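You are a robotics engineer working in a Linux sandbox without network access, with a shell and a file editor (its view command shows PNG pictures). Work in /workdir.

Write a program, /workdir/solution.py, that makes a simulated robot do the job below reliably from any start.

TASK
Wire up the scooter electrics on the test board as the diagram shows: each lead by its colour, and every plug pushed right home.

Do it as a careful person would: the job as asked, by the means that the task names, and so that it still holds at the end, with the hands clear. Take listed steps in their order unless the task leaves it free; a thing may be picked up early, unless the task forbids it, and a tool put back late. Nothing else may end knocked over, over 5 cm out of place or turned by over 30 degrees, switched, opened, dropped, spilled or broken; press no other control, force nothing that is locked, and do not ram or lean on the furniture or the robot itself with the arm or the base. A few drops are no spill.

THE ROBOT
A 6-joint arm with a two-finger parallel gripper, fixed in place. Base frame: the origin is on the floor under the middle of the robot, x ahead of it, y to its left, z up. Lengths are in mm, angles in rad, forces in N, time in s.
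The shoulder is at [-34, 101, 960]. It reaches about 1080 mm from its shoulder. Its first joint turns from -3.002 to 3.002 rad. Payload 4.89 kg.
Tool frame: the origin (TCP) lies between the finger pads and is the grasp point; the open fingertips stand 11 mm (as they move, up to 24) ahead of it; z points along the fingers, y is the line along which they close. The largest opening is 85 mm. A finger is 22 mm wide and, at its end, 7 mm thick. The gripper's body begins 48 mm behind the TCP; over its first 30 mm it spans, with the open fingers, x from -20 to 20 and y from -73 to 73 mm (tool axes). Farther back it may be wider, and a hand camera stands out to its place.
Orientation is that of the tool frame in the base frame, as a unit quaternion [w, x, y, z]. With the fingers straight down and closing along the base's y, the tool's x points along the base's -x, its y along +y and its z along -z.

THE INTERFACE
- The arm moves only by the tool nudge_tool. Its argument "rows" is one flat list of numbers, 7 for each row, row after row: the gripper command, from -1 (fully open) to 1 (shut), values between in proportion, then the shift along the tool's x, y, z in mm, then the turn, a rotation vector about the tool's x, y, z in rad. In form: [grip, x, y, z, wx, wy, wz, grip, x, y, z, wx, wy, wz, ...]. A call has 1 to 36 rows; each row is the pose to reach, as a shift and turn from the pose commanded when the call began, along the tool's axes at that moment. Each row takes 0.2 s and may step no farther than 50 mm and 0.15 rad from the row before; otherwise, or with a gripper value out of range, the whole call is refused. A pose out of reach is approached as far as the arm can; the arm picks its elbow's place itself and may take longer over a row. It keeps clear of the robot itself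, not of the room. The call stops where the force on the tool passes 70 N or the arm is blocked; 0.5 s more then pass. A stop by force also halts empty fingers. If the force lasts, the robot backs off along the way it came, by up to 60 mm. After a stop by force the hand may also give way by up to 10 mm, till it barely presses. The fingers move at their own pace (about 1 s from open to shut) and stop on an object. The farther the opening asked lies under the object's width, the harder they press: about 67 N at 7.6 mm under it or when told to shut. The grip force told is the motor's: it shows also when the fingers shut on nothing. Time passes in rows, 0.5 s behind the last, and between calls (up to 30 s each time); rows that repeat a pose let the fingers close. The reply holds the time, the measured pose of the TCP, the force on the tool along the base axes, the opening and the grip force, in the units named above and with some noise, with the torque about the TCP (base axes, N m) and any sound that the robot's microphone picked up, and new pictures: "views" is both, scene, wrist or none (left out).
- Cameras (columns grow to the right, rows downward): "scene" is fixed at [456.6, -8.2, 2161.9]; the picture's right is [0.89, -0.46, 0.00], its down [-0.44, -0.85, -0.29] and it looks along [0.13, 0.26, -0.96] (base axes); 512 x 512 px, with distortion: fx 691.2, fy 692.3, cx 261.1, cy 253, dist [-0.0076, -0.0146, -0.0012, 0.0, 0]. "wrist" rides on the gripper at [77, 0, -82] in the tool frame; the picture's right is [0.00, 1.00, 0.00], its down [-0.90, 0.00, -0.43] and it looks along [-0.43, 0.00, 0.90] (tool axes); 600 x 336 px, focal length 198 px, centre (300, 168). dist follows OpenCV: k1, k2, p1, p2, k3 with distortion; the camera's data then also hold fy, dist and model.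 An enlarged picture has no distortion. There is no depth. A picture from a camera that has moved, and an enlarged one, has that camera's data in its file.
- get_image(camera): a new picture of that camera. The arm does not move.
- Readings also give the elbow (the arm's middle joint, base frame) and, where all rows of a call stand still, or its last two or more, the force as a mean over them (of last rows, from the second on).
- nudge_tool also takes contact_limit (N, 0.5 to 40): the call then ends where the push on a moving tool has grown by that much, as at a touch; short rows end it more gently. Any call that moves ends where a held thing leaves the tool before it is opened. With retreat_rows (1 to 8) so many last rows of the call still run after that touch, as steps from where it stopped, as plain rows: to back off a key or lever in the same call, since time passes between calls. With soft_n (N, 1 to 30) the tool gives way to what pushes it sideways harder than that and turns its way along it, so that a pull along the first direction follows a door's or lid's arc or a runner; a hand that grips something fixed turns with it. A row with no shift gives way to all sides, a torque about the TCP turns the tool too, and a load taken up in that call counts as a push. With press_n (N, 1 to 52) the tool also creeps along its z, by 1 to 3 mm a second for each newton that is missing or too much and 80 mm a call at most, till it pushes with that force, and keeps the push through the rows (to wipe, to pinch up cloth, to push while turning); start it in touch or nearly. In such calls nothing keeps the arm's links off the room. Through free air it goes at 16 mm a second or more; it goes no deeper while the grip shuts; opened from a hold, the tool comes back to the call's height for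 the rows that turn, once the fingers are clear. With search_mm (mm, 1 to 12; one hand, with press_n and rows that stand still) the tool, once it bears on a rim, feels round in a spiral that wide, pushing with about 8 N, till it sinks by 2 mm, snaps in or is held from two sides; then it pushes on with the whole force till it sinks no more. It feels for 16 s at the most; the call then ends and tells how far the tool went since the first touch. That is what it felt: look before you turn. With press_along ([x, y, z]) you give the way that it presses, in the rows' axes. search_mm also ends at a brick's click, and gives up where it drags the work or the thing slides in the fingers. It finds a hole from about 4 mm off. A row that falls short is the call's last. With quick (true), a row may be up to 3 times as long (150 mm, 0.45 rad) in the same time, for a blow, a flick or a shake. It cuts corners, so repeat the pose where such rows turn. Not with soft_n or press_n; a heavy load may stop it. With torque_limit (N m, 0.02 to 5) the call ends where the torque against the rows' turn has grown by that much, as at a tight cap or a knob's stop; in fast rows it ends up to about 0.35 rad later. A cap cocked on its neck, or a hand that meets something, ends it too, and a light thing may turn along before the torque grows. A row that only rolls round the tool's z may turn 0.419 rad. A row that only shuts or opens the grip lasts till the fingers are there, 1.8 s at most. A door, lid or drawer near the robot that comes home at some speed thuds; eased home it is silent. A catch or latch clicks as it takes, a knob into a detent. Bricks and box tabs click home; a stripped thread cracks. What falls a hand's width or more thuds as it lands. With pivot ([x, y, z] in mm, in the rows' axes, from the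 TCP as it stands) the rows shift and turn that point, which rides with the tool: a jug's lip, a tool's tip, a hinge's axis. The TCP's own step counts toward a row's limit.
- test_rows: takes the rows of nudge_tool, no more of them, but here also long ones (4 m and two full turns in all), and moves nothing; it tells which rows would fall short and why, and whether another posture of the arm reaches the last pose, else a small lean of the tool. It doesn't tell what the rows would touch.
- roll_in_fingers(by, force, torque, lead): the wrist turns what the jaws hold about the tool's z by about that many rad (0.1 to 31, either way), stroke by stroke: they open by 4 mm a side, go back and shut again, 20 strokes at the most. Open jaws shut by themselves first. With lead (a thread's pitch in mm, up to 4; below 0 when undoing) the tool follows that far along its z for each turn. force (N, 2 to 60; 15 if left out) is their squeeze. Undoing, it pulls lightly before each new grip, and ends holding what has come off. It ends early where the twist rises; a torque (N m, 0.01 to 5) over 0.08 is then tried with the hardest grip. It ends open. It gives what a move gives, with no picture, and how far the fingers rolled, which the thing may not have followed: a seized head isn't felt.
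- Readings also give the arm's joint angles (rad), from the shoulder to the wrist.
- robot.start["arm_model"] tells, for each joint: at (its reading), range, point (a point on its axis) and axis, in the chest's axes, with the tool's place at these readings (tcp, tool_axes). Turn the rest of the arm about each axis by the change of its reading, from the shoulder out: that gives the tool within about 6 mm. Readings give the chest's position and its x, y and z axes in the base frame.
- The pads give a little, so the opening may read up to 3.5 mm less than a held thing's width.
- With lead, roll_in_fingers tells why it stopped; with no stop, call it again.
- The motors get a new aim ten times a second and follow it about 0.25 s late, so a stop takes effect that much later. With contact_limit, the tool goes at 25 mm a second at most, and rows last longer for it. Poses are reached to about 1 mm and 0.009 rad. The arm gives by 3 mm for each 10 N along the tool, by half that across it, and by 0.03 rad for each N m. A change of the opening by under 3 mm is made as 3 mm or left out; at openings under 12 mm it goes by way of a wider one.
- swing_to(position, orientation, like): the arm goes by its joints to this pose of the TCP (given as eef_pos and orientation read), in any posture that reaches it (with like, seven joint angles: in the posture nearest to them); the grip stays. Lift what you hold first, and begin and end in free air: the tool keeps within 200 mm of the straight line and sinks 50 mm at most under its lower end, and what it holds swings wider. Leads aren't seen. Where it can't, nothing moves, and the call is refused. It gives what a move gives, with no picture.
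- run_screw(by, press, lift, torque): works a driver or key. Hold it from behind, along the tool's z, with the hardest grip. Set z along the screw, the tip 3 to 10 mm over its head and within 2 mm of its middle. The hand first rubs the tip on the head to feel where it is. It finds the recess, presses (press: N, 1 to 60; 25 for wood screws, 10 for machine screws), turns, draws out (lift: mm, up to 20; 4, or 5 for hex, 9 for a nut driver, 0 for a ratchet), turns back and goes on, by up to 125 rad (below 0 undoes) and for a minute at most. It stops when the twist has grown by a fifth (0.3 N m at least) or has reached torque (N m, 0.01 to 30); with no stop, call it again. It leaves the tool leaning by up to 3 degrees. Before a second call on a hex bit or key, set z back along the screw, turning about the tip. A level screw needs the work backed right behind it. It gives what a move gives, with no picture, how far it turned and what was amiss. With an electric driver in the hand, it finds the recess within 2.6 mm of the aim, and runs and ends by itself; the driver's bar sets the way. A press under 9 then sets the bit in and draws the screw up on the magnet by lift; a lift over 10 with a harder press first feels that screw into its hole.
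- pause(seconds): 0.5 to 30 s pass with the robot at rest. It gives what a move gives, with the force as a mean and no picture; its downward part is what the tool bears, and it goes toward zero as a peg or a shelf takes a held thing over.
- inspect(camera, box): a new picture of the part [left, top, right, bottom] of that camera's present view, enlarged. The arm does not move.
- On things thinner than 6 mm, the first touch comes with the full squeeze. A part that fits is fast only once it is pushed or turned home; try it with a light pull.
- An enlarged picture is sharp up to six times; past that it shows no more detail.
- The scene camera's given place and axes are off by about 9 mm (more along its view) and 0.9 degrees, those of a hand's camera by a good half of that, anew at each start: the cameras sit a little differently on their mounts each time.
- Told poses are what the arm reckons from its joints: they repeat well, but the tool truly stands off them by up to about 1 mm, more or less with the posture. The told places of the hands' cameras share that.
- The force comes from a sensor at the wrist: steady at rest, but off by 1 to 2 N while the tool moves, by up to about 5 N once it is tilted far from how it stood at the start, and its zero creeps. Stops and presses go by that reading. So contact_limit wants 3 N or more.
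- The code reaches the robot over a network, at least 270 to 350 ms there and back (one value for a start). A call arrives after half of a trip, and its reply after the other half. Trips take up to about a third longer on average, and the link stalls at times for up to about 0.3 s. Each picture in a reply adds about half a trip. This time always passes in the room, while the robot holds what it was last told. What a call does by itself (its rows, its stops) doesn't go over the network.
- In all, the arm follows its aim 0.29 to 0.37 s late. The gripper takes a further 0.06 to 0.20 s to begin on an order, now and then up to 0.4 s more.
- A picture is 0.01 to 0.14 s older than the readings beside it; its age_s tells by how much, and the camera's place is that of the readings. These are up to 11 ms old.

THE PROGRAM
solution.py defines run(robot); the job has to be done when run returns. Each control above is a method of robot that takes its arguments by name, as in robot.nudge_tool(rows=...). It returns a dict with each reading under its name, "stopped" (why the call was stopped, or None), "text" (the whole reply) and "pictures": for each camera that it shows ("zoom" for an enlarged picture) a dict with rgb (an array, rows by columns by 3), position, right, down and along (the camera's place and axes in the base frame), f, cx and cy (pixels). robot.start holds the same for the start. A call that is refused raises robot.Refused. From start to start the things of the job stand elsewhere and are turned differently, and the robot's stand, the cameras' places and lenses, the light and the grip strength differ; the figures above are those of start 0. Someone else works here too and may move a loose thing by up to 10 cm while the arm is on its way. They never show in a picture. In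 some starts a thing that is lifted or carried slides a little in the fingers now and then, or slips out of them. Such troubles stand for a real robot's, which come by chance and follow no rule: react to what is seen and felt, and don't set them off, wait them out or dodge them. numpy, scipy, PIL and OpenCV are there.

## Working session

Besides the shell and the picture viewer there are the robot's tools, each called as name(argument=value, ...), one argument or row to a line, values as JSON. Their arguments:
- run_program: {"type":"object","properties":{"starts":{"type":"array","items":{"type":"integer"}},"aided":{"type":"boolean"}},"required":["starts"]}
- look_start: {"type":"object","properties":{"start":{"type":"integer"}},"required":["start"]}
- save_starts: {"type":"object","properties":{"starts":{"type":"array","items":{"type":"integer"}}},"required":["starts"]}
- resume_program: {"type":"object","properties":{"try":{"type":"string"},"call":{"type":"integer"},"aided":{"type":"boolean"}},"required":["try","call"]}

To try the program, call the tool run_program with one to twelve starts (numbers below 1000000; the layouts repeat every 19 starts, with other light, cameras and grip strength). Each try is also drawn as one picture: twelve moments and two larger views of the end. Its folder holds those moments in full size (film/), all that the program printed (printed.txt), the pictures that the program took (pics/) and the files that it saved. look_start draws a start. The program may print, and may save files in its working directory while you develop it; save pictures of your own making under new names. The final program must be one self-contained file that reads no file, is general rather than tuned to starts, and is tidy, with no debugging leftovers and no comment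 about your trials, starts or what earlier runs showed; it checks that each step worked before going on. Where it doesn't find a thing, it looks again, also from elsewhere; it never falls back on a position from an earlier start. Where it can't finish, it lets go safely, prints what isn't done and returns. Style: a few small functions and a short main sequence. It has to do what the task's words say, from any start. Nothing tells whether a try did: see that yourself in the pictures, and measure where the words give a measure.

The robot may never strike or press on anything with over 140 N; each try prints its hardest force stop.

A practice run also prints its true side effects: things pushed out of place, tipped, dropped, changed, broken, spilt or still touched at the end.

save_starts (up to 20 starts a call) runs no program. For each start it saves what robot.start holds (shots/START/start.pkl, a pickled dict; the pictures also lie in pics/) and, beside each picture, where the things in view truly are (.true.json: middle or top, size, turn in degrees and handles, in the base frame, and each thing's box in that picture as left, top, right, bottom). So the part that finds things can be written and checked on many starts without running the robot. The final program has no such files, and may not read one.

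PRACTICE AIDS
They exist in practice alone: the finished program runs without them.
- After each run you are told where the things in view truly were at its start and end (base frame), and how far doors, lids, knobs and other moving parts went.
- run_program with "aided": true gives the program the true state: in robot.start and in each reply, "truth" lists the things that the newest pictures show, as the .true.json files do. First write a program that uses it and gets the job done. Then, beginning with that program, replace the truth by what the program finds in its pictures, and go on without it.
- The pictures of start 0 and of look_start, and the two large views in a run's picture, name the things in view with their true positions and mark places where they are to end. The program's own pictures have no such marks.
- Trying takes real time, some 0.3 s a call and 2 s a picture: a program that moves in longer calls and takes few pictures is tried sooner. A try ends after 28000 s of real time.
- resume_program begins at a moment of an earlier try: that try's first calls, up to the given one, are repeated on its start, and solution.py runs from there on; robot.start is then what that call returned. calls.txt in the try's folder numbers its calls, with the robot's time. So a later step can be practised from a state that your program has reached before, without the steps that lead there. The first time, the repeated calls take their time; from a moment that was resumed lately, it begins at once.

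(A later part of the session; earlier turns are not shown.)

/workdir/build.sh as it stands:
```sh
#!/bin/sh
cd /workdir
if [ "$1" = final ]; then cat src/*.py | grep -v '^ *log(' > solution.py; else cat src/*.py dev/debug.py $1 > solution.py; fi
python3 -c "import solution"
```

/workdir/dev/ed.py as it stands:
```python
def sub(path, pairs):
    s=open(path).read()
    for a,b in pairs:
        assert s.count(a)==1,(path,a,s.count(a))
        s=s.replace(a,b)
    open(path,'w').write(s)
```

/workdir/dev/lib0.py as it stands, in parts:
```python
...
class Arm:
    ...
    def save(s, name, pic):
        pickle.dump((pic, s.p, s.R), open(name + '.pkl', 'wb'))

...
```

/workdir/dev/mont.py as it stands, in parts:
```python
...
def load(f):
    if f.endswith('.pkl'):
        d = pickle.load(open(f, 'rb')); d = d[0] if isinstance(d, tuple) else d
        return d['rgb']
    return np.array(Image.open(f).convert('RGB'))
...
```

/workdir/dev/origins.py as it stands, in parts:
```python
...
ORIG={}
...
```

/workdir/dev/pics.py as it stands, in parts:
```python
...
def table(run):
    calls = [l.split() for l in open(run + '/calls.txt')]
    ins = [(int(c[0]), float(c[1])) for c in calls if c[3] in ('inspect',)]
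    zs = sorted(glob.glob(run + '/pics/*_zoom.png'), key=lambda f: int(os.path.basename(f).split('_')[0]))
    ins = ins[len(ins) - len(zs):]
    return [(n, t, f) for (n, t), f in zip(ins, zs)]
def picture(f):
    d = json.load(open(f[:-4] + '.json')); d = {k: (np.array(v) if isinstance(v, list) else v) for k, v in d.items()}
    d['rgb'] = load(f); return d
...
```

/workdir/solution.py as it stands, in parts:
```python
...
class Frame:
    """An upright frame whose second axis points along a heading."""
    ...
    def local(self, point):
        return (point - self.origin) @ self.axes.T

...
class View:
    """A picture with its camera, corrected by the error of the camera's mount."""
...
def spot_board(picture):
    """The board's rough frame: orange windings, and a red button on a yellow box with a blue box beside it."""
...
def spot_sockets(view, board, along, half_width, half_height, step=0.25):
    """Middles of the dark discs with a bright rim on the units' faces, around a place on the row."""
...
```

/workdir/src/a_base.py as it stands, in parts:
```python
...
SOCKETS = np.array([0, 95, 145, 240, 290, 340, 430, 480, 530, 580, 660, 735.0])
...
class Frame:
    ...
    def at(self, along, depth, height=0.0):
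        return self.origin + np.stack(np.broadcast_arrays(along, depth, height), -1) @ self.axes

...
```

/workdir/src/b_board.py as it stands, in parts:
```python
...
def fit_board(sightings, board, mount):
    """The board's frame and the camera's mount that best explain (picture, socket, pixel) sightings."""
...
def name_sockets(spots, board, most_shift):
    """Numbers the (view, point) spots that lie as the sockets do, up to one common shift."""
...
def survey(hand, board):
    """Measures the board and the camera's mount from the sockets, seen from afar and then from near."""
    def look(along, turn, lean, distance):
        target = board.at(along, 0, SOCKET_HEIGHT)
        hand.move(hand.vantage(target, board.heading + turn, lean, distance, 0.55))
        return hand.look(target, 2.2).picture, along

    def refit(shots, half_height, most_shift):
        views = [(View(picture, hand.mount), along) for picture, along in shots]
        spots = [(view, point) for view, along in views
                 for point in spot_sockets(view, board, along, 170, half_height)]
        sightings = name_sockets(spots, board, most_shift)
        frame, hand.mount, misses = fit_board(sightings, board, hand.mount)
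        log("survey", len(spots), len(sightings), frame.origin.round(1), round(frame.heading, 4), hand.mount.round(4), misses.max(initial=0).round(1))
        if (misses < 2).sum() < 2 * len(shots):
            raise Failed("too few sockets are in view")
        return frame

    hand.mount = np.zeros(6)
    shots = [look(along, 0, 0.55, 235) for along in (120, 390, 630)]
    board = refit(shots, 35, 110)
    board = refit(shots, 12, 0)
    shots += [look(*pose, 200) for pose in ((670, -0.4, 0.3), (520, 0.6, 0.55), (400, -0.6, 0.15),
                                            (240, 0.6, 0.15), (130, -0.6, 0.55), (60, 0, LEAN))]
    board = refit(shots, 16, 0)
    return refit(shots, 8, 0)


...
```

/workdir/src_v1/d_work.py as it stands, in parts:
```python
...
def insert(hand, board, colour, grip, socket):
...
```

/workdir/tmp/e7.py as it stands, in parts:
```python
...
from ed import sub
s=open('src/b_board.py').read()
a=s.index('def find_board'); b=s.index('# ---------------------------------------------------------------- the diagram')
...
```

View /workdir/runs/030_start600018/film.png

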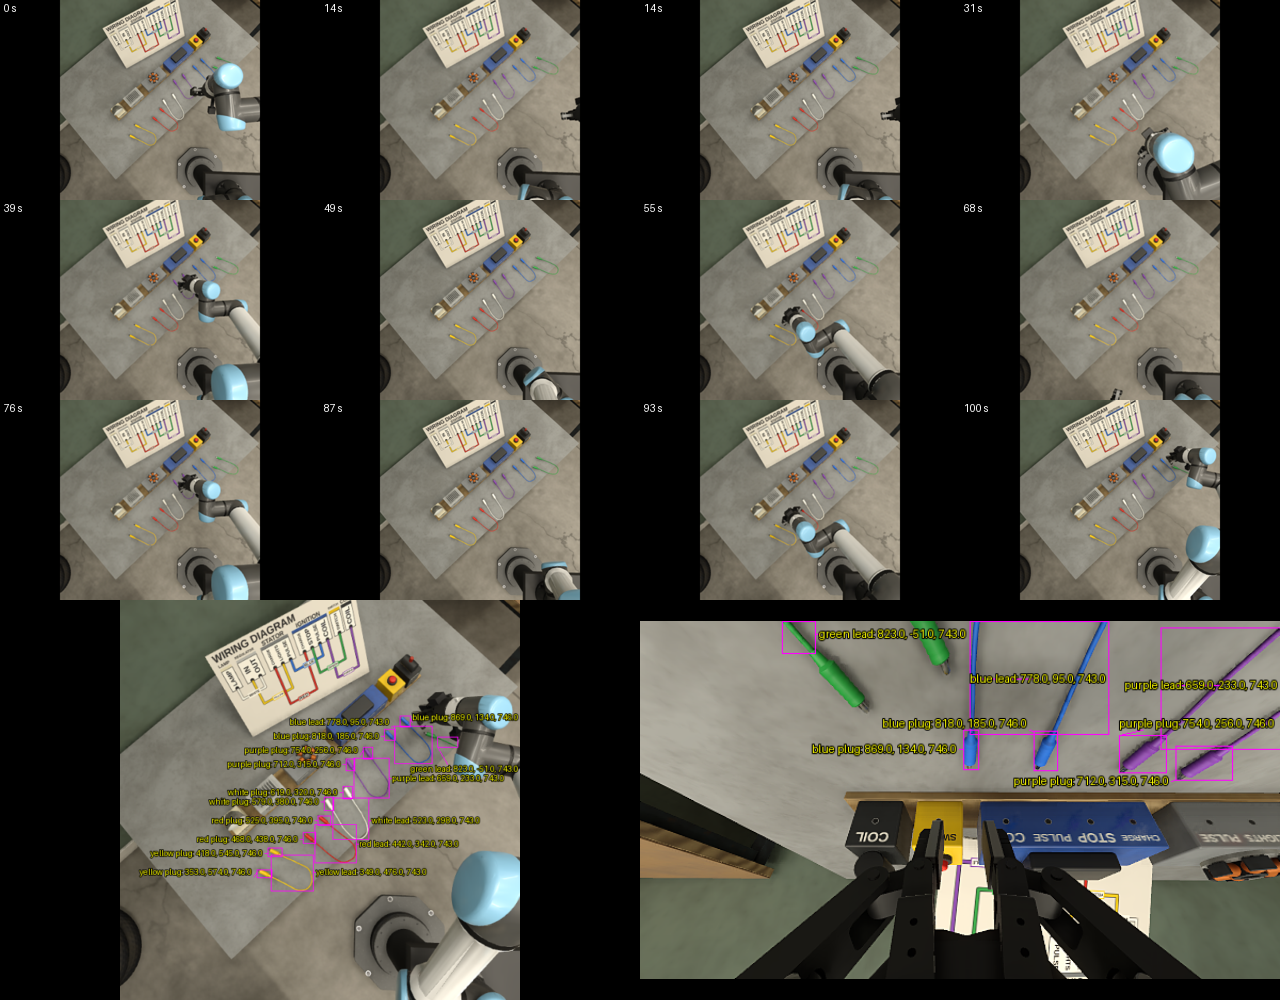

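```bash
cd /workdir && python3 dev/pics.py runs/030_start600018 2 tmp/m.png t0-14 && python3 dev/pics.py runs/030_start700035 2 tmp/m2.png t0-10 && python3 -c "
from PIL import Image
a=Image.open('tmp/m.png');b=Image.open('tmp/m2.png');m=Image.new('RGB',(1200,a.height+b.height));m.paste(a,(0,0));m.paste(b,(0,a.height));m.save('tmp/m.png')"; cat runs/030_start600018/pics/002_zoom.json; cat dev/mont.py | head -30; cat dev/off.py
```

```text
3
2
{"position": [421.3, 394.8, 887.2], "right": [-0.7016, 0.7126, 0.0012], "down": [0.3915, 0.384, 0.8362], "along": [0.5955, 0.5871, -0.5484], "f": 435.5, "cx": 298.9, "cy": 120.8, "age_s": 0.028}import sys, pickle, numpy as np
from PIL import Image
def load(f):
    if f.endswith('.pkl'):
        d = pickle.load(open(f, 'rb')); d = d[0] if isinstance(d, tuple) else d
        return d['rgb']
    return np.array(Image.open(f).convert('RGB'))
def mont(ims, cols, out, flip=True):
    ims = [im[::-1, ::-1] if flip and im.shape[0] == 336 else im for im in ims]
    H = max(i.shape[0] for i in ims); W = max(i.shape[1] for i in ims)
    rows = (len(ims) + cols - 1) // cols
    M = np.zeros((rows * H, cols * W, 3), np.uint8)
    for k, im in enumerate(ims):
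        M[k // cols * H:k // cols * H + im.shape[0], k % cols * W:k % cols * W + im.shape[1]] = im
    Image.fromarray(M).save(out)
if __name__ == '__main__':
    mont([load(f) for f in sys.argv[3:]], int(sys.argv[1]), sys.argv[2])
import sys, pickle, time, re, numpy as np, cv2
sys.path.insert(0,'.'); sys.path.insert(0,'dev')
from solution import *
import pics
from PIL import Image
WIRING = {"white": (0, 2), "yellow": (1, 4), "red": (3, 6), "blue": (5, 8), "green": (7, 10), "purple": (9, 11)}
class R:
    def __init__(s,n): s.start=pickle.load(open(f'shots/{n%19}/start.pkl','rb'))
def setup(run, n, origin, heading, mount, greycall):
    hand=Hand(R(n)); hand.mount=np.array(mount,float); board=Frame(origin,heading)
    T={c:f for c,t,f in pics.table(run)}
    def view(c): return View(pics.picture(T[c]),hand.mount,hand.grey)
    v=view(greycall); al=board.local(v.eye)[0]
    hand.grey=np.median(v.sample(v.picture["rgb"], table_grid(board, board.at(al, -130), 250, 100, 0, 4)).reshape(-1, 3), 0)
    return Job(hand,board,WIRING,set(),set(),[]),view
def dot(im,v,p,c,r=2):
    x,y=v.project(p); cv2.circle(im,(int(round(x)),int(round(y))),r,c,-1)
```

View /workdir/tmp/m.png

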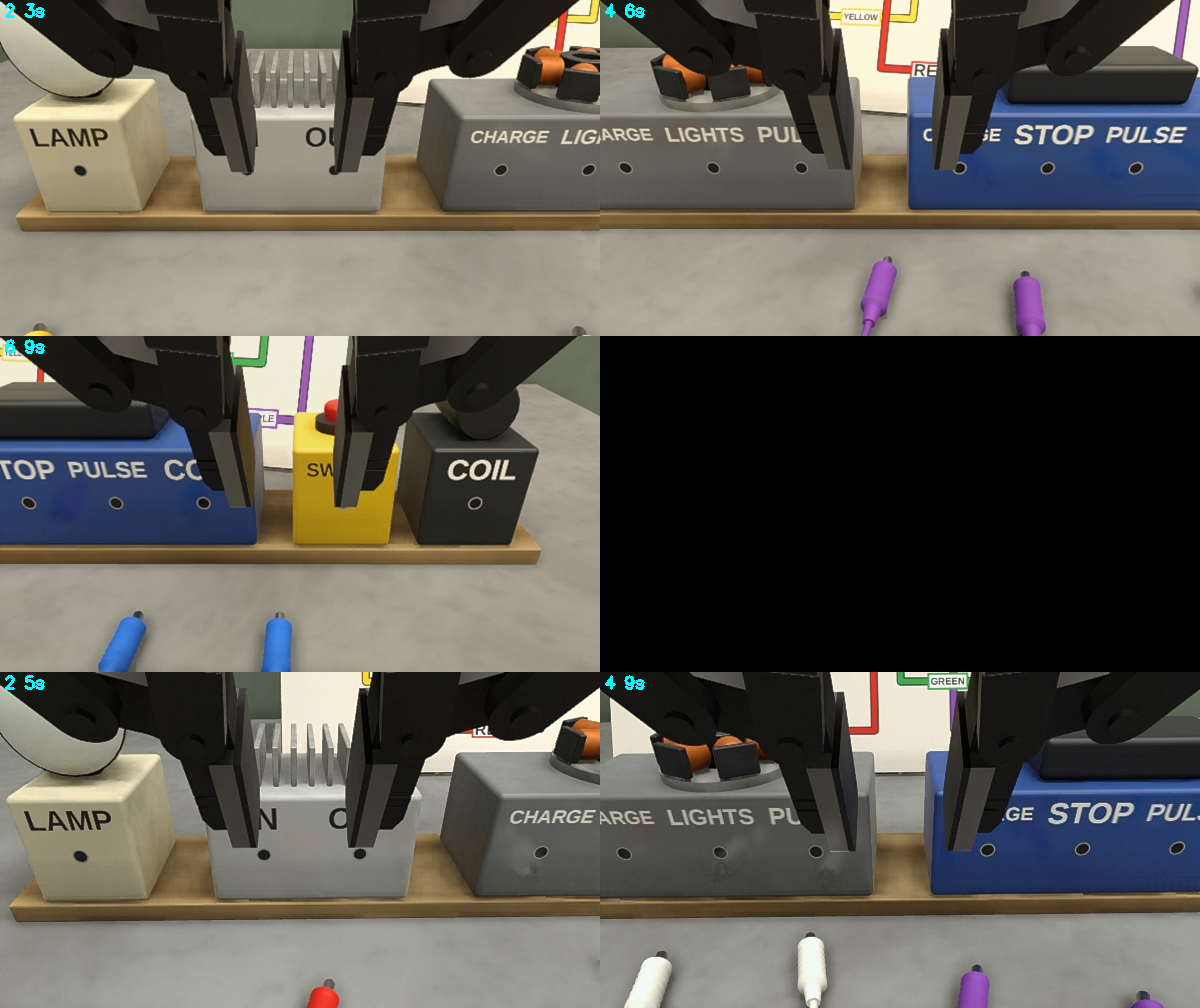

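```bash
cd /workdir && cat dev/origins.py | head -30; cat > dev/t30.py <<'E'
from off import *
import solution as S
from origins import ORIG
run='runs/030_start600018'
sc=pics.picture(run+'/pics/000_scene.png')
b=spot_board(sc); print(b.origin,b.heading, ORIG[600018%19])
tb=Frame(*ORIG[600018%19]); print('offset',tb.local(b.origin))
T=pics.table(run)
shots=[(pics.picture(f),al) for (c,t,f),al in zip(T[:3],(120,390,630))]
for p,al in shots:
    v=View(p); s=spot_sockets(v,b,al,170,35); print(al,np.round(b.local(s),1))
    s=spot_sockets(v,tb,al,170,35); print(' true',al,np.round(tb.local(s),1))
E
python3 dev/t30.py
```

```text
import glob,re,numpy as np
ORIG={}
for f in sorted(glob.glob('runs/01[2-5]_*/log.txt')+glob.glob('runs/01[0-4]_*/printed.txt')):
    n=int(re.search(r'start(\d+)',f)[1]); L=[l for l in open(f) if l.startswith('survey')]
    if len(L)>=4:
        x=[float(v) for v in re.findall(r'-?\d+\.?\d*(?:e-?\d+)?',L[-1])]; ORIG[n%19]=(x[2:5],x[5])
[483.3135046  625.81530886 740.        ] 0.7796178809537865 ([481.8, 629.3, 740.1], 0.7861)
offset [ 3.53327899 -1.39631949 -0.1       ]
120 [[273.9   0.   40.2]
 [  3.8  -0.   40.3]
 [227.3  -0.   40.2]]
 true 120 [[279.8  -0.   38.4]
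 [232.3  -0.   38.6]
 [  6.5  -0.   39.5]]
390 [[246.7   0.   40.7]
 [293.    0.   40.8]
 [339.4   0.   40.8]
 [473.    0.   59.6]]
 true 390 [[521.7  -0.   38.3]
 [474.2   0.   38.5]
 [342.   -0.   38.9]
 [248.2  -0.   39.1]
 [295.   -0.   39. ]
 [478.3   0.   57.6]]
630 [[492.    0.   60. ]
 [720.6   0.   60.1]]
 true 630 [[534.9  -0.   38.8]
 [726.8  -0.   57.5]
 [492.5   0.   58. ]]
```

```bash
cd /workdir && cat > dev/t31.py <<'E'
from off import *
import glob, json
from multiprocessing import Pool
from origins import ORIG
def shots_of(run):
    T=pics.table(run)
    if len(T)<9: return None
    fs=[json.load(open(f[:-4]+'.json'))['f'] for c,t,f in T[:9]]
    if max(abs(f/198.3-2.2) for f in fs)>0.1: return None
    return [(pics.picture(f),al) for (c,t,f),al in zip(T,(120,390,630,670,520,400,240,130,60))]
def one(run):
    n=int(run.split('start')[1]); sh=shots_of(run)
    if sh is None: return None
    if n==600018: sh=sh[:3]
    b=Frame(*ORIG[n%19]); out=[]
    for z in (-24,-12,0,12,24):
        m=np.array([0,0,z,0,0,0.])
        spots=[(v,p) for v,al in [(View(p,m),al) for p,al in sh[:3]] for p in spot_sockets(v,b,al,170,35)]
        out.append((len(name_sockets(spots,b,110)),z,name_sockets(spots,b,110),m))
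    k,z,s,m=max(out,key=lambda o:o[0]); fr,m,miss=fit_board(s,b,m)
    for hh in (16,8):
        spots=[(v,p) for v,al in [(View(p,m),al) for p,al in sh] for p in spot_sockets(v,fr,al,170,hh)]
        s=name_sockets(spots,fr,0); fr,m,miss=fit_board(s,fr,m)
    return run,[o[0] for o in out],np.round(m[:3],1),np.round(np.degrees(m[3:]),1),len(s),np.round(b.local(fr.origin),1)
runs={}
for r in sorted(glob.glob('runs/0[1-3]*_start*')):
    if len(glob.glob(r+'/pics/*zoom.png'))>=9 and glob.glob(r+'/pics/000_scene.png'): runs[r.split('start')[1]]=r
with Pool(8) as P:
    for o in P.map(one,list(runs.values())):
        if o: print(*o)
E
nproc; time python3 dev/t31.py 2>&1 | tail -70
```

```text
2
runs/011_start1 [10, 13, 13, 12, 8] [-5.1 -2.8 -0.7] [-0.1  0.   0. ] 34 [1.1 0.6 0.1]
runs/011_start6 [12, 13, 13, 6, 3] [ 2.  -2.3 -5.2] [ 0.4 -0.3 -0.1] 32 [ 0.5  0.3 -0.1]
runs/014_start10 [6, 9, 13, 13, 7] [-5.5  3.6  2.5] [-0.6  0.1 -0.4] 33 [-0. -0. -0.]
runs/012_start13 [9, 13, 13, 13, 8] [ 2.7 -3.3  1.5] [-0.1 -0.4  0.2] 33 [ 0.2 -1.5 -0. ]
runs/012_start19 [13, 15, 14, 7, 3] [ 6.4  0.3 -8.4] [-0.6 -0.1 -0.5] 33 [-0.5 -0.6 -0.3]
runs/012_start2 [10, 13, 14, 13, 6] [-0.9  1.8  0.7] [ 0.2 -0.4 -0. ] 34 [-1.2  0.9  1.3]
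runs/014_start8 [7, 9, 15, 15, 15] [-7.3  0.6  9.7] [-0.4  0.2 -0.5] 36 [-0.  0. -0.]
runs/029_start9 [9, 11, 12, 11, 7] [-5.4  0.5  3.1] [ 0.1  0.4 -0.6] 17 [0.4 1.1 0.5]
runs/015_start11 [7, 9, 14, 14, 12] [4.7 7.4 4. ] [-0.2  0.2  0.9] 32 [ 0. -0.  0.]
runs/014_start12 [6, 7, 12, 12, 10] [-0.1  3.3  3.3] [-0.5 -0.1 -0.4] 33 [-0. -0. -0.]
runs/024_start14 [6, 12, 13, 13, 5] [2.2 2.9 3. ] [0.1 0.5 0.3] 33 [ 0.1  0.1 -0.5]
runs/014_start15 [7, 11, 14, 14, 8] [-3.   5.6  4.8] [0.4 0.2 0.3] 34 [-0.  -0.1  0. ]
runs/014_start16 [9, 13, 13, 10, 3] [ 2.8 -0.  -2.6] [-0.3 -0.  -0.3] 35 [-0.  -0.   0.1]
runs/015_start17 [8, 13, 13, 13, 10] [-3.  -1.   3.2] [-0.3  0.2 -0.5] 35 [-0.  0. -0.]
runs/014_start3 [8, 13, 13, 13, 4] [-1.8  0.4  3.2] [ 0.7  0.3 -0.3] 35 [-0.  0.  0.]
runs/015_start4 [11, 13, 13, 8, 2] [-2.  -3.6 -1.8] [-0.5  0.4 -0.5] 35 [ 0.   0.1 -0. ]
runs/015_start5 [7, 8, 13, 13, 12] [3.2 6.  8.3] [ 0.2 -0.6  0.2] 32 [ 0.  0. -0.]
runs/024_start7 [10, 13, 12, 6, 3] [-3.  -0.8 -4.7] [0.2 0.2 0.7] 34 [-0.1 -0.1 -0.3]
runs/015_start18 [8, 12, 15, 15, 11] [3.4 2.2 3.5] [ 0.2  0.4 -0.2] 37 [-0. -0.  0.]
runs/015_start20 [10, 15, 14, 10, 2] [ 0.7  0.9 -2.8] [ 0.2 -0.2 -0.3] 37 [0.1 0.  0. ]
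runs/015_start21 [10, 13, 12, 7, 3] [ 2.5 -2.1 -1.7] [0.  0.  0.5] 35 [-0. -0.  0.]
runs/015_start23 [7, 8, 13, 11, 6] [1.8 1.9 6.4] [-0.   0.1  0.7] 33 [-1.2 -0.3 -0.8]
runs/015_start25 [10, 15, 15, 13, 5] [ 1.4 -1.3 -1.9] [-0.5 -0.5 -0.1] 37 [ 0.  -0.1  0. ]
runs/015_start28 [6, 9, 12, 12, 8] [-3.6  8.8  3.4] [ 0.1 -0.5  0.4] 30 [-0.1  0.   0. ]
runs/015_start32 [7, 8, 14, 14, 14] [ 0.5 -0.6 12.3] [-0.3  0.1 -0.1] 36 [-0.  0.  0.]
runs/015_start38 [7, 11, 15, 15, 11] [-3.5 -1.1  7.2] [0.  0.  0.1] 37 [ 0.  0. -0.]
runs/025_start179 [7, 8, 13, 13, 13] [ 1.9 -4.5 11.2] [-0.5 -0.   0. ] 36 [ 1.  -2.2 -0.7]
runs/025_start219 [10, 14, 14, 12, 5] [ 2.7  0.6 -3. ] [-0.5 -0.5 -0. ] 36 [-0.2  0.9  0. ]
runs/025_start259 [7, 12, 13, 12, 5] [-0.7 -0.5  4.7] [-0.3  0.2  0.2] 35 [ 0.6  0.2 -1. ]
runs/025_start299 [7, 10, 13, 12, 5] [0.5 3.2 9. ] [-0.  -0.3 -0.2] 33 [-1.8  1.6 -0.3]
runs/025_start338 [7, 8, 12, 12, 6] [ 1.   6.  -0.3] [-0.3 -0.3  0.1] 30 [-0.8 -3.7  0.5]
runs/025_start377 [7, 11, 14, 14, 6] [ 1.9 -7.1  9.3] [ 0.3  0.3 -0.2] 38 [-1.3 -1.5 -0.1]
runs/025_start404 [10, 14, 14, 13, 3] [ 3.  -1.2  1.2] [ 0.5  0.7 -0.1] 38 [0.7 1.  0.4]
runs/025_start446 [12, 14, 12, 6, 3] [  1.4  -0.4 -10.1] [-0.6  0.4 -0.4] 35 [-1.9 -1.2 -0.1]
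runs/025_start486 [7, 11, 14, 14, 11] [0.6 5.1 2.7] [-0.3 -0.   0.3] 34 [-1.  -0.2 -0.2]
runs/029_start140 [9, 8, 9, 9, 4] [-0.3 -0.  -1.6] [ 0.3 -0.3  0.1] 15 [ 1.7 -2.   0.4]
runs/029_start98 [6, 8, 9, 8, 6] [0.4 1.  5.8] [ 0.5 -0.3  0.2] 15 [-0.6 -0.  -4.4]
runs/030_start100187 [8, 15, 15, 14, 6] [-4.4  2.5  1.5] [ 0.1 -0.1  0.2] 37 [0.3 0.3 0. ]
runs/030_start200090 [10, 14, 14, 9, 2] [-3.6 -0.8 -2.9] [ 0.2  0.4 -0.5] 36 [-1.2  0.8  0.6]
runs/030_start300031 [11, 15, 15, 13, 3] [ 3.  -2.3 -1.8] [-0.2 -0.  -0. ] 38 [-1.5  1.   0.8]
runs/030_start400013 [8, 13, 13, 13, 6] [ 2.5 -2.4  2.9] [ 0.2 -0.1 -0.1] 36 [2.  0.9 0.8]
runs/030_start500036 [10, 15, 15, 14, 5] [ 1.2 -2.9 -0.7] [-0.1  0.1  0.1] 37 [-1.6 -1.2  0.1]
runs/030_start50031 [7, 12, 12, 11, 3] [-0.5  0.2  0.5] [-0.2  0.2  0.4] 34 [-0.4  2.2 -1.4]
runs/030_start600018 [12, 12, 7, 2, 3] [-0.1 -0.   0.9] [ 0.   0.2 -0.1] 12 [ -1.9  13.7 -10.3]
runs/030_start618 [12, 13, 13, 9, 4] [-0.3 -5.8 -1.8] [ 0.3 -0.3 -0.6] 36 [-0.5  1.3  0.6]
runs/030_start700035 [8, 12, 14, 14, 8] [1.3 8.  0.8] [ 0.3 -0.1  0.1] 34 [-1.   0.8 -0.5]
runs/030_start75001 [11, 15, 14, 7, 2] [ 4.9 -1.8 -7.5] [ 0.3 -0.8 -0.6] 38 [ 0.8 -1.  -1. ]
runs/030_start800036 [9, 14, 13, 7, 3] [-7.6  3.5 -5.9] [ 0.4 -0.2  0.2] 33 [-0.4 -0.2 -0.4]
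runs/030_start900018 [12, 15, 15, 9, 3] [ 0.3 -8.5 -3.5] [-0.1  0.5 -0.2] 39 [ 0.5 -0.8 -0.9]
real	0m45.048s
user	1m18.290s
sys	0m8.155s
```

```bash
cd /workdir && cp solution.py tmp/final_b.py && cat > tmp/e.py <<'E'
import sys; sys.path.insert(0,'dev')
from ed import sub
sub('src/b_board.py',[('''    def refit(shots, half_height, most_shift):
        views = [(View(picture, hand.mount), along) for picture, along in shots]
        spots = [(view, point) for view, along in views
                 for point in spot_sockets(view, board, along, 170, half_height)]
        sightings = name_sockets(spots, board, most_shift)
        frame,''','''    def sight(half_height, most_shift=0, nearer=0.0):
        views = [(View(picture, hand.mount + nearer * np.eye(6)[2]), along) for picture, along in shots]
        spots = [(view, point) for view, along in views
                 for point in spot_sockets(view, board, along, 170, half_height)]
        return name_sockets(spots, board, most_shift)

    def refit(sightings):
        frame,'''),
('''    board = refit(shots, 35, 110)
    board = refit(shots, 12, 0)
''','''    board = refit(max((sight(35, 110, nearer) for nearer in range(-48, 49, 12)), key=len))
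    board = refit(sight(12))
'''),
('''    board = refit(shots, 16, 0)
    return refit(shots, 8, 0)
''','''    for half_height in (24, 16, 8):
        board = refit(sight(half_height))
    return board
''')])
E
python3 tmp/e.py; grep -n "def survey" -A36 src/b_board.py
```

```text
82:def survey(hand, board):
83-    """Measures the board and the camera's mount from the sockets, seen from afar and then from near."""
84-    def look(along, turn, lean, distance):
85-        target = board.at(along, 0, SOCKET_HEIGHT)
86-        hand.move(hand.vantage(target, board.heading + turn, lean, distance, 0.55))
87-        return hand.look(target, 2.2).picture, along
88-
89-    def sight(half_height, most_shift=0, nearer=0.0):
90-        views = [(View(picture, hand.mount + nearer * np.eye(6)[2]), along) for picture, along in shots]
91-        spots = [(view, point) for view, along in views
92-                 for point in spot_sockets(view, board, along, 170, half_height)]
93-        return name_sockets(spots, board, most_shift)
94-
95-    def refit(sightings):
96-        frame, hand.mount, misses = fit_board(sightings, board, hand.mount)
97-        log("survey", len(spots), len(sightings), frame.origin.round(1), round(frame.heading, 4), hand.mount.round(4), misses.max(initial=0).round(1))
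98-        if (misses < 2).sum() < 2 * len(shots):
99-            raise Failed("too few sockets are in view")
100-        return frame
101-
102-    hand.mount = np.zeros(6)
103-    shots = [look(along, 0, 0.55, 235) for along in (120, 390, 630)]
104-    board = refit(max((sight(35, 110, nearer) for nearer in range(-48, 49, 12)), key=len))
105-    board = refit(sight(12))
106-    shots += [look(*pose, 200) for pose in ((670, -0.4, 0.3), (520, 0.6, 0.55), (400, -0.6, 0.15),
107-                                            (240, 0.6, 0.15), (130, -0.6, 0.55), (60, 0, LEAN))]
108-    for half_height in (24, 16, 8):
109-        board = refit(sight(half_height))
110-    return board
111-
112-
113-def outlooks(hand):
114-    """Pictures in which to seek the board: the first one, then those of both cameras as the arm swings about."""
115-    yield hand.robot.start["pictures"]["scene"]
116-    first_heading = heading_of(hand.position - hand.shoulder)
117-    for swing in (0.0, 0.6, -0.6, 1.2, -1.2):
118-        rise = max(hand.shoulder[2] + 120 - hand.position[2], 0)
```

```bash
cd /workdir && sed -i 's/log("survey", len(spots), len(sightings)/log("survey", 0, len(sightings)/' src/b_board.py && ./build.sh final && cat > dev/t32.py <<'E'
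from off import *
import glob, json, cv2
cv2.setNumThreads(1)
from multiprocessing import Pool
from origins import ORIG
def shots_of(run):
    T=pics.table(run)
    if len(T)<9: return None
    fs=[json.load(open(f[:-4]+'.json'))['f'] for c,t,f in T[:9]]
    if max(abs(f/198.3-2.2) for f in fs)>0.1: return None
    return [pics.picture(f) for c,t,f in T[:9]]
class H:
    def __init__(s,ps,d):
        s.ps=[]
        for p in ps:
            p=dict(p); told=np.column_stack([p['right'],p['down'],p['along']]); p['position']=p['position']+told@d[:3]
            R=told@Rotation.from_rotvec(d[3:]).as_matrix(); p['right'],p['down'],p['along']=R.T; s.ps.append(p)
    def move(s,*a): pass
    def vantage(s,*a): pass
    def look(s,*a): return View(s.ps.pop(0))
def one(run):
    n=int(run.split('start')[1]); ps=shots_of(run)
    if ps is None or n in (600018,) or '029_' in run: return None
    rng=np.random.default_rng(n)
    b=spot_board(pics.picture(run+'/pics/000_scene.png'))
    ref=survey(H(ps,np.zeros(6)),b); out=[np.round(ref.local(b.origin)),round(np.degrees(b.heading-ref.heading),1)]
    for k in range(3):
        d=rng.normal(size=6)*[4,4,8,.006,.006,.006]
        bb=Frame(b.origin+rng.normal(size=3)*[12,12,0],b.heading+rng.normal()*0.01)
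        h=H(ps,d)
        try:
            f=survey(h,bb); out.append(round(float(np.abs(ref.local(f.at(SOCKETS,0,0))-np.column_stack([SOCKETS,0*SOCKETS,0*SOCKETS])).max()),2))
        except Failed as e: out.append(('FAIL',9-len(h.ps),d[:3].round(),ref.local(bb.origin).round(),round(np.degrees(bb.heading-ref.heading),1)))
    return [run]+out
runs={}
for r in sorted(glob.glob('runs/0[1-3]*_start*')):
    if len(glob.glob(r+'/pics/*zoom.png'))>=9 and glob.glob(r+'/pics/000_scene.png') and '029_' not in r: runs[r.split('start')[1]]=r
with Pool(2) as P:
    for o in P.imap(one,list(runs.values())):
        if o: print(*o,flush=True)
E
time timeout 570 python3 dev/t32.py 2>&1 | tail -70
```

```text
runs/011_start1 [-7. 17. -0.] -0.7 0.03 0.01 0.02
runs/011_start6 [13.  7.  1.] 0.6 0.03 0.0 0.02
runs/014_start10 [15.  5.  0.] -0.7 0.01 0.0 0.01
runs/012_start13 [11. -1.  0.] -0.7 0.04 0.03 0.03
runs/012_start19 [-6. -2.  0.] -1.7 0.01 0.0 0.02
runs/012_start2 [ 17. -25.  -0.] 0.0 0.03 0.02 0.01
runs/014_start8 [-8. -9. -0.] 0.2 ('FAIL', 9, array([ -7.,  -5., -11.]), array([-24.,  -9.,  -0.]), np.float64(1.0)) 0.02 ('FAIL', 9, array([  1.,   1., -13.]), array([-12.,  -8.,  -0.]), np.float64(1.1))
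runs/012_start9 [15. 16.  0.] 0.3 0.01 0.02 0.01
runs/015_start11 [-8. 16.  0.] -0.7 0.01 0.0 0.01
runs/014_start12 [-15. -13.  -0.] 0.7 0.01 ('FAIL', 9, array([ -0.,   2., -15.]), array([-16.,   3.,  -0.]), np.float64(1.0)) 0.0
runs/024_start14 [-23.  -3.   1.] -0.7 0.02 0.04 0.01
runs/014_start15 [-7. 12.  0.] -0.0 0.01 0.0 0.02
runs/014_start16 [14. -4.  1.] 1.0 0.01 0.02 0.0
runs/015_start17 [14.  5. -0.] -0.4 0.01 0.01 0.03
runs/014_start3 [10. -2. -0.] 0.3 0.02 0.01 0.01
runs/015_start4 [-31.  26.  -1.] -0.3 0.0 0.01 0.01
runs/015_start5 [-26.  31.   0.] 0.0 0.0 ('FAIL', 9, array([ 1., -5., -8.]), array([-16.,  20.,   0.]), np.float64(-0.3)) 0.01
runs/024_start7 [-18. -18.   0.] 0.6 0.01 0.01 0.0
runs/015_start18 [ 4.  4. -1.] -0.3 0.01 0.0 0.0
runs/015_start20 [ 2.  8. -0.] -1.3 0.0 0.02 0.02
runs/015_start21 [20. -2.  1.] -0.7 0.01 0.03 0.01
runs/015_start23 [-18. -20.   0.] -0.0 0.03 0.03 0.01
runs/015_start25 [-5. 13.  0.] -1.0 0.04 0.01 0.0
runs/015_start28 [ 4. 11. -0.] -0.9 0.02 0.02 0.01
runs/015_start32 [-11.  15.   0.] -0.4 0.0 0.0 0.01
runs/015_start38 [-15.  -1.   0.] 0.0 0.01 0.01 0.01
runs/025_start179 [-22.  10.   0.] -0.4 0.01 0.01 0.02
runs/025_start219 [-8. -6.  0.] -0.6 0.02 0.0 0.02
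runs/025_start259 [7. 2. 1.] 0.7 0.02 0.01 0.01
runs/025_start299 [ 5. -0.  1.] -0.4 0.02 0.02 0.01
runs/025_start338 [  3. -18.  -0.] 0.6 0.05 0.04 0.03
runs/025_start377 [-2.  2.  1.] 1.0 0.02 0.01 0.01
runs/025_start404 [ -3. -11.  -0.] 0.1 0.0 0.02 0.01
runs/025_start446 [15. -6.  0.] -0.3 0.03 0.03 0.01
runs/025_start486 [-15.   7.   1.] 0.6 0.01 0.01 0.03
runs/030_start100187 [-14.  15.   0.] -0.7 ('FAIL', 9, array([ -4.,   1., -16.]), array([-26.,   7.,   0.]), np.float64(-1.3)) 0.01 0.0
runs/030_start200090 [ 4.  2. -1.] -1.1 0.0 0.01 0.02
runs/030_start300031 [13. -3.  0.] -0.7 0.04 0.04 0.01
runs/030_start400013 [11. 25. -0.] -1.3 0.01 0.01 0.01
runs/030_start500036 [3. 1. 0.] -0.4 0.01 0.01 0.01
runs/030_start50031 [-15. -14.   1.] 0.0 0.0 0.0 0.03
runs/030_start618 [ 7. 18. -0.] -1.3 0.02 0.02 0.01
runs/030_start700035 [-5.  7. -0.] -0.7 0.01 0.0 0.01
runs/030_start75001 [-12.  18.   0.] -1.0 0.01 0.01 0.01
runs/030_start800036 [-18.  29.  -0.] -0.6 0.02 0.02 0.02
runs/030_start900018 [ 4. 13.  1.] -0.6 0.0 0.01 0.01
real	4m36.034s
user	7m51.685s
sys	1m1.070s
```

```bash
cd /workdir && cat > tmp/e.py <<'E'
import sys; sys.path.insert(0,'dev')
from ed import sub
sub('src/b_board.py',[('''    def sight(half_height, most_shift=0, nearer=0.0):
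        views = [(View(picture, hand.mount + nearer * np.eye(6)[2]), along) for picture, along in shots]
        spots = [(view, point) for view, along in views
                 for point in spot_sockets(view, board, along, 170, half_height)]
        return name_sockets(spots, board, most_shift)
''','''    def sight(half_height, most_shift=0, camera_ahead=0.0, board_ahead=0.0):
        """The sockets that show if camera and board are taken to lie so much farther along the line of sight."""
        frame = Frame(board.origin + board_ahead * np.array(shots[0][0]["along"]), board.heading)
        views = [(View(picture, hand.mount + [0, 0, camera_ahead, 0, 0, 0]), along) for picture, along in shots]
        spots = [(view, point) for view, along in views
                 for point in spot_sockets(view, frame, along, 170, half_height)]
        return name_sockets(spots, frame, most_shift)
'''),
('''(sight(35, 110, nearer) for nearer in range(-48, 49, 12))''','''(sight(35, 110, ahead) for ahead in range(-48, 49, 12))'''),
('''    for half_height in (24, 16, 8):
        board = refit(sight(half_height))
    return board
''','''    board = refit(max((sight(16, 0, ahead, ahead) for ahead in range(-24, 25, 12)), key=len))
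    board = refit(sight(12))
    return refit(sight(8))
''')])
E
python3 tmp/e.py; ./build.sh final; sed -i 's/\[4,4,8,.006/[5,5,11,.006/' dev/t32.py; (timeout 1500 python3 dev/t32.py > tmp/t32.txt 2>&1 &) ; sleep 500; cat tmp/t32.txt
```

```text
runs/011_start1 [-7. 17. -0.] -0.7 0.02 0.02 0.03
runs/011_start6 [13.  7.  1.] 0.6 0.04 0.01 0.01
runs/014_start10 [15.  5.  0.] -0.7 0.0 0.01 0.0
runs/012_start13 [11. -1.  0.] -0.7 0.03 0.02 0.04
runs/012_start19 [-6. -2.  0.] -1.7 0.01 0.01 0.03
runs/012_start2 [ 17. -25.  -0.] 0.0 0.02 0.03 0.0
runs/014_start8 [-8. -9. -0.] 0.2 0.02 0.04 0.01
runs/012_start9 [15. 16.  0.] 0.3 0.01 0.02 0.02
runs/015_start11 [-8. 16.  0.] -0.7 0.01 0.01 0.01
runs/014_start12 [-15. -13.  -0.] 0.7 0.01 0.01 0.0
runs/024_start14 [-23.  -3.   1.] -0.7 0.02 0.05 0.01
runs/014_start15 [-7. 12.  0.] -0.0 0.01 0.01 0.01
runs/014_start16 [14. -4.  1.] 1.0 0.01 0.01 0.0
runs/015_start17 [14.  5. -0.] -0.4 0.02 0.01 0.02
runs/014_start3 [10. -2. -0.] 0.3 0.02 0.0 0.01
runs/015_start4 [-31.  26.  -1.] -0.3 0.0 0.01 0.01
runs/015_start5 [-26.  31.   0.] 0.0 0.0 0.01 0.01
runs/024_start7 [-18. -18.   0.] 0.6 0.01 0.01 0.02
runs/015_start18 [ 4.  4. -1.] -0.3 0.01 0.01 0.0
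runs/015_start20 [ 2.  8. -0.] -1.3 0.01 0.01 0.03
runs/015_start21 [20. -2.  1.] -0.7 0.01 0.04 0.02
runs/015_start23 [-18. -20.   0.] -0.0 0.03 0.02 0.0
runs/015_start25 [-5. 13.  0.] -1.0 0.04 0.0 0.01
runs/015_start28 [ 4. 11. -0.] -0.9 0.02 0.01 0.01
runs/015_start32 [-11.  15.   0.] -0.4 0.0 0.0 0.0
runs/015_start38 [-15.  -1.   0.] 0.0 0.01 0.01 0.0
runs/025_start179 [-22.  10.   0.] -0.4 0.0 0.01 0.02
runs/025_start219 [-8. -6.  0.] -0.6 0.03 0.0 0.03
runs/025_start259 [7. 2. 1.] 0.7 0.01 0.02 0.02
runs/025_start299 [ 5. -0.  1.] -0.4 0.02 0.01 0.01
runs/025_start338 [  3. -18.  -0.] 0.6 0.05 0.02 0.04
runs/025_start377 [-2.  2.  1.] 1.0 0.02 0.01 0.02
runs/025_start404 [ -3. -11.  -0.] 0.1 0.0 0.01 0.01
runs/025_start446 [15. -6.  0.] -0.3 0.03 0.02 0.01
runs/025_start486 [-15.   7.   1.] 0.6 0.01 0.0 0.03
runs/030_start100187 [-14.  15.   0.] -0.7 0.02 0.01 0.01
runs/030_start200090 [ 4.  2. -1.] -1.1 0.01 0.01 0.02
runs/030_start300031 [13. -3.  0.] -0.7 0.04 0.04 0.0
runs/030_start400013 [11. 25. -0.] -1.3 0.01 0.01 0.01
runs/030_start500036 [3. 1. 0.] -0.4 0.01 0.01 0.01
runs/030_start50031 [-15. -14.   1.] 0.0 0.0 0.01 0.03
runs/030_start618 [ 7. 18. -0.] -1.3 0.02 0.02 0.01
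runs/030_start700035 [-5.  7. -0.] -0.7 0.01 0.01 0.01
runs/030_start75001 [-12.  18.   0.] -1.0 0.01 0.01 0.02
runs/030_start800036 [-18.  29.  -0.] -0.6 0.02 0.03 0.04
runs/030_start900018 [ 4. 13.  1.] -0.6 0.0 0.01 0.0
```

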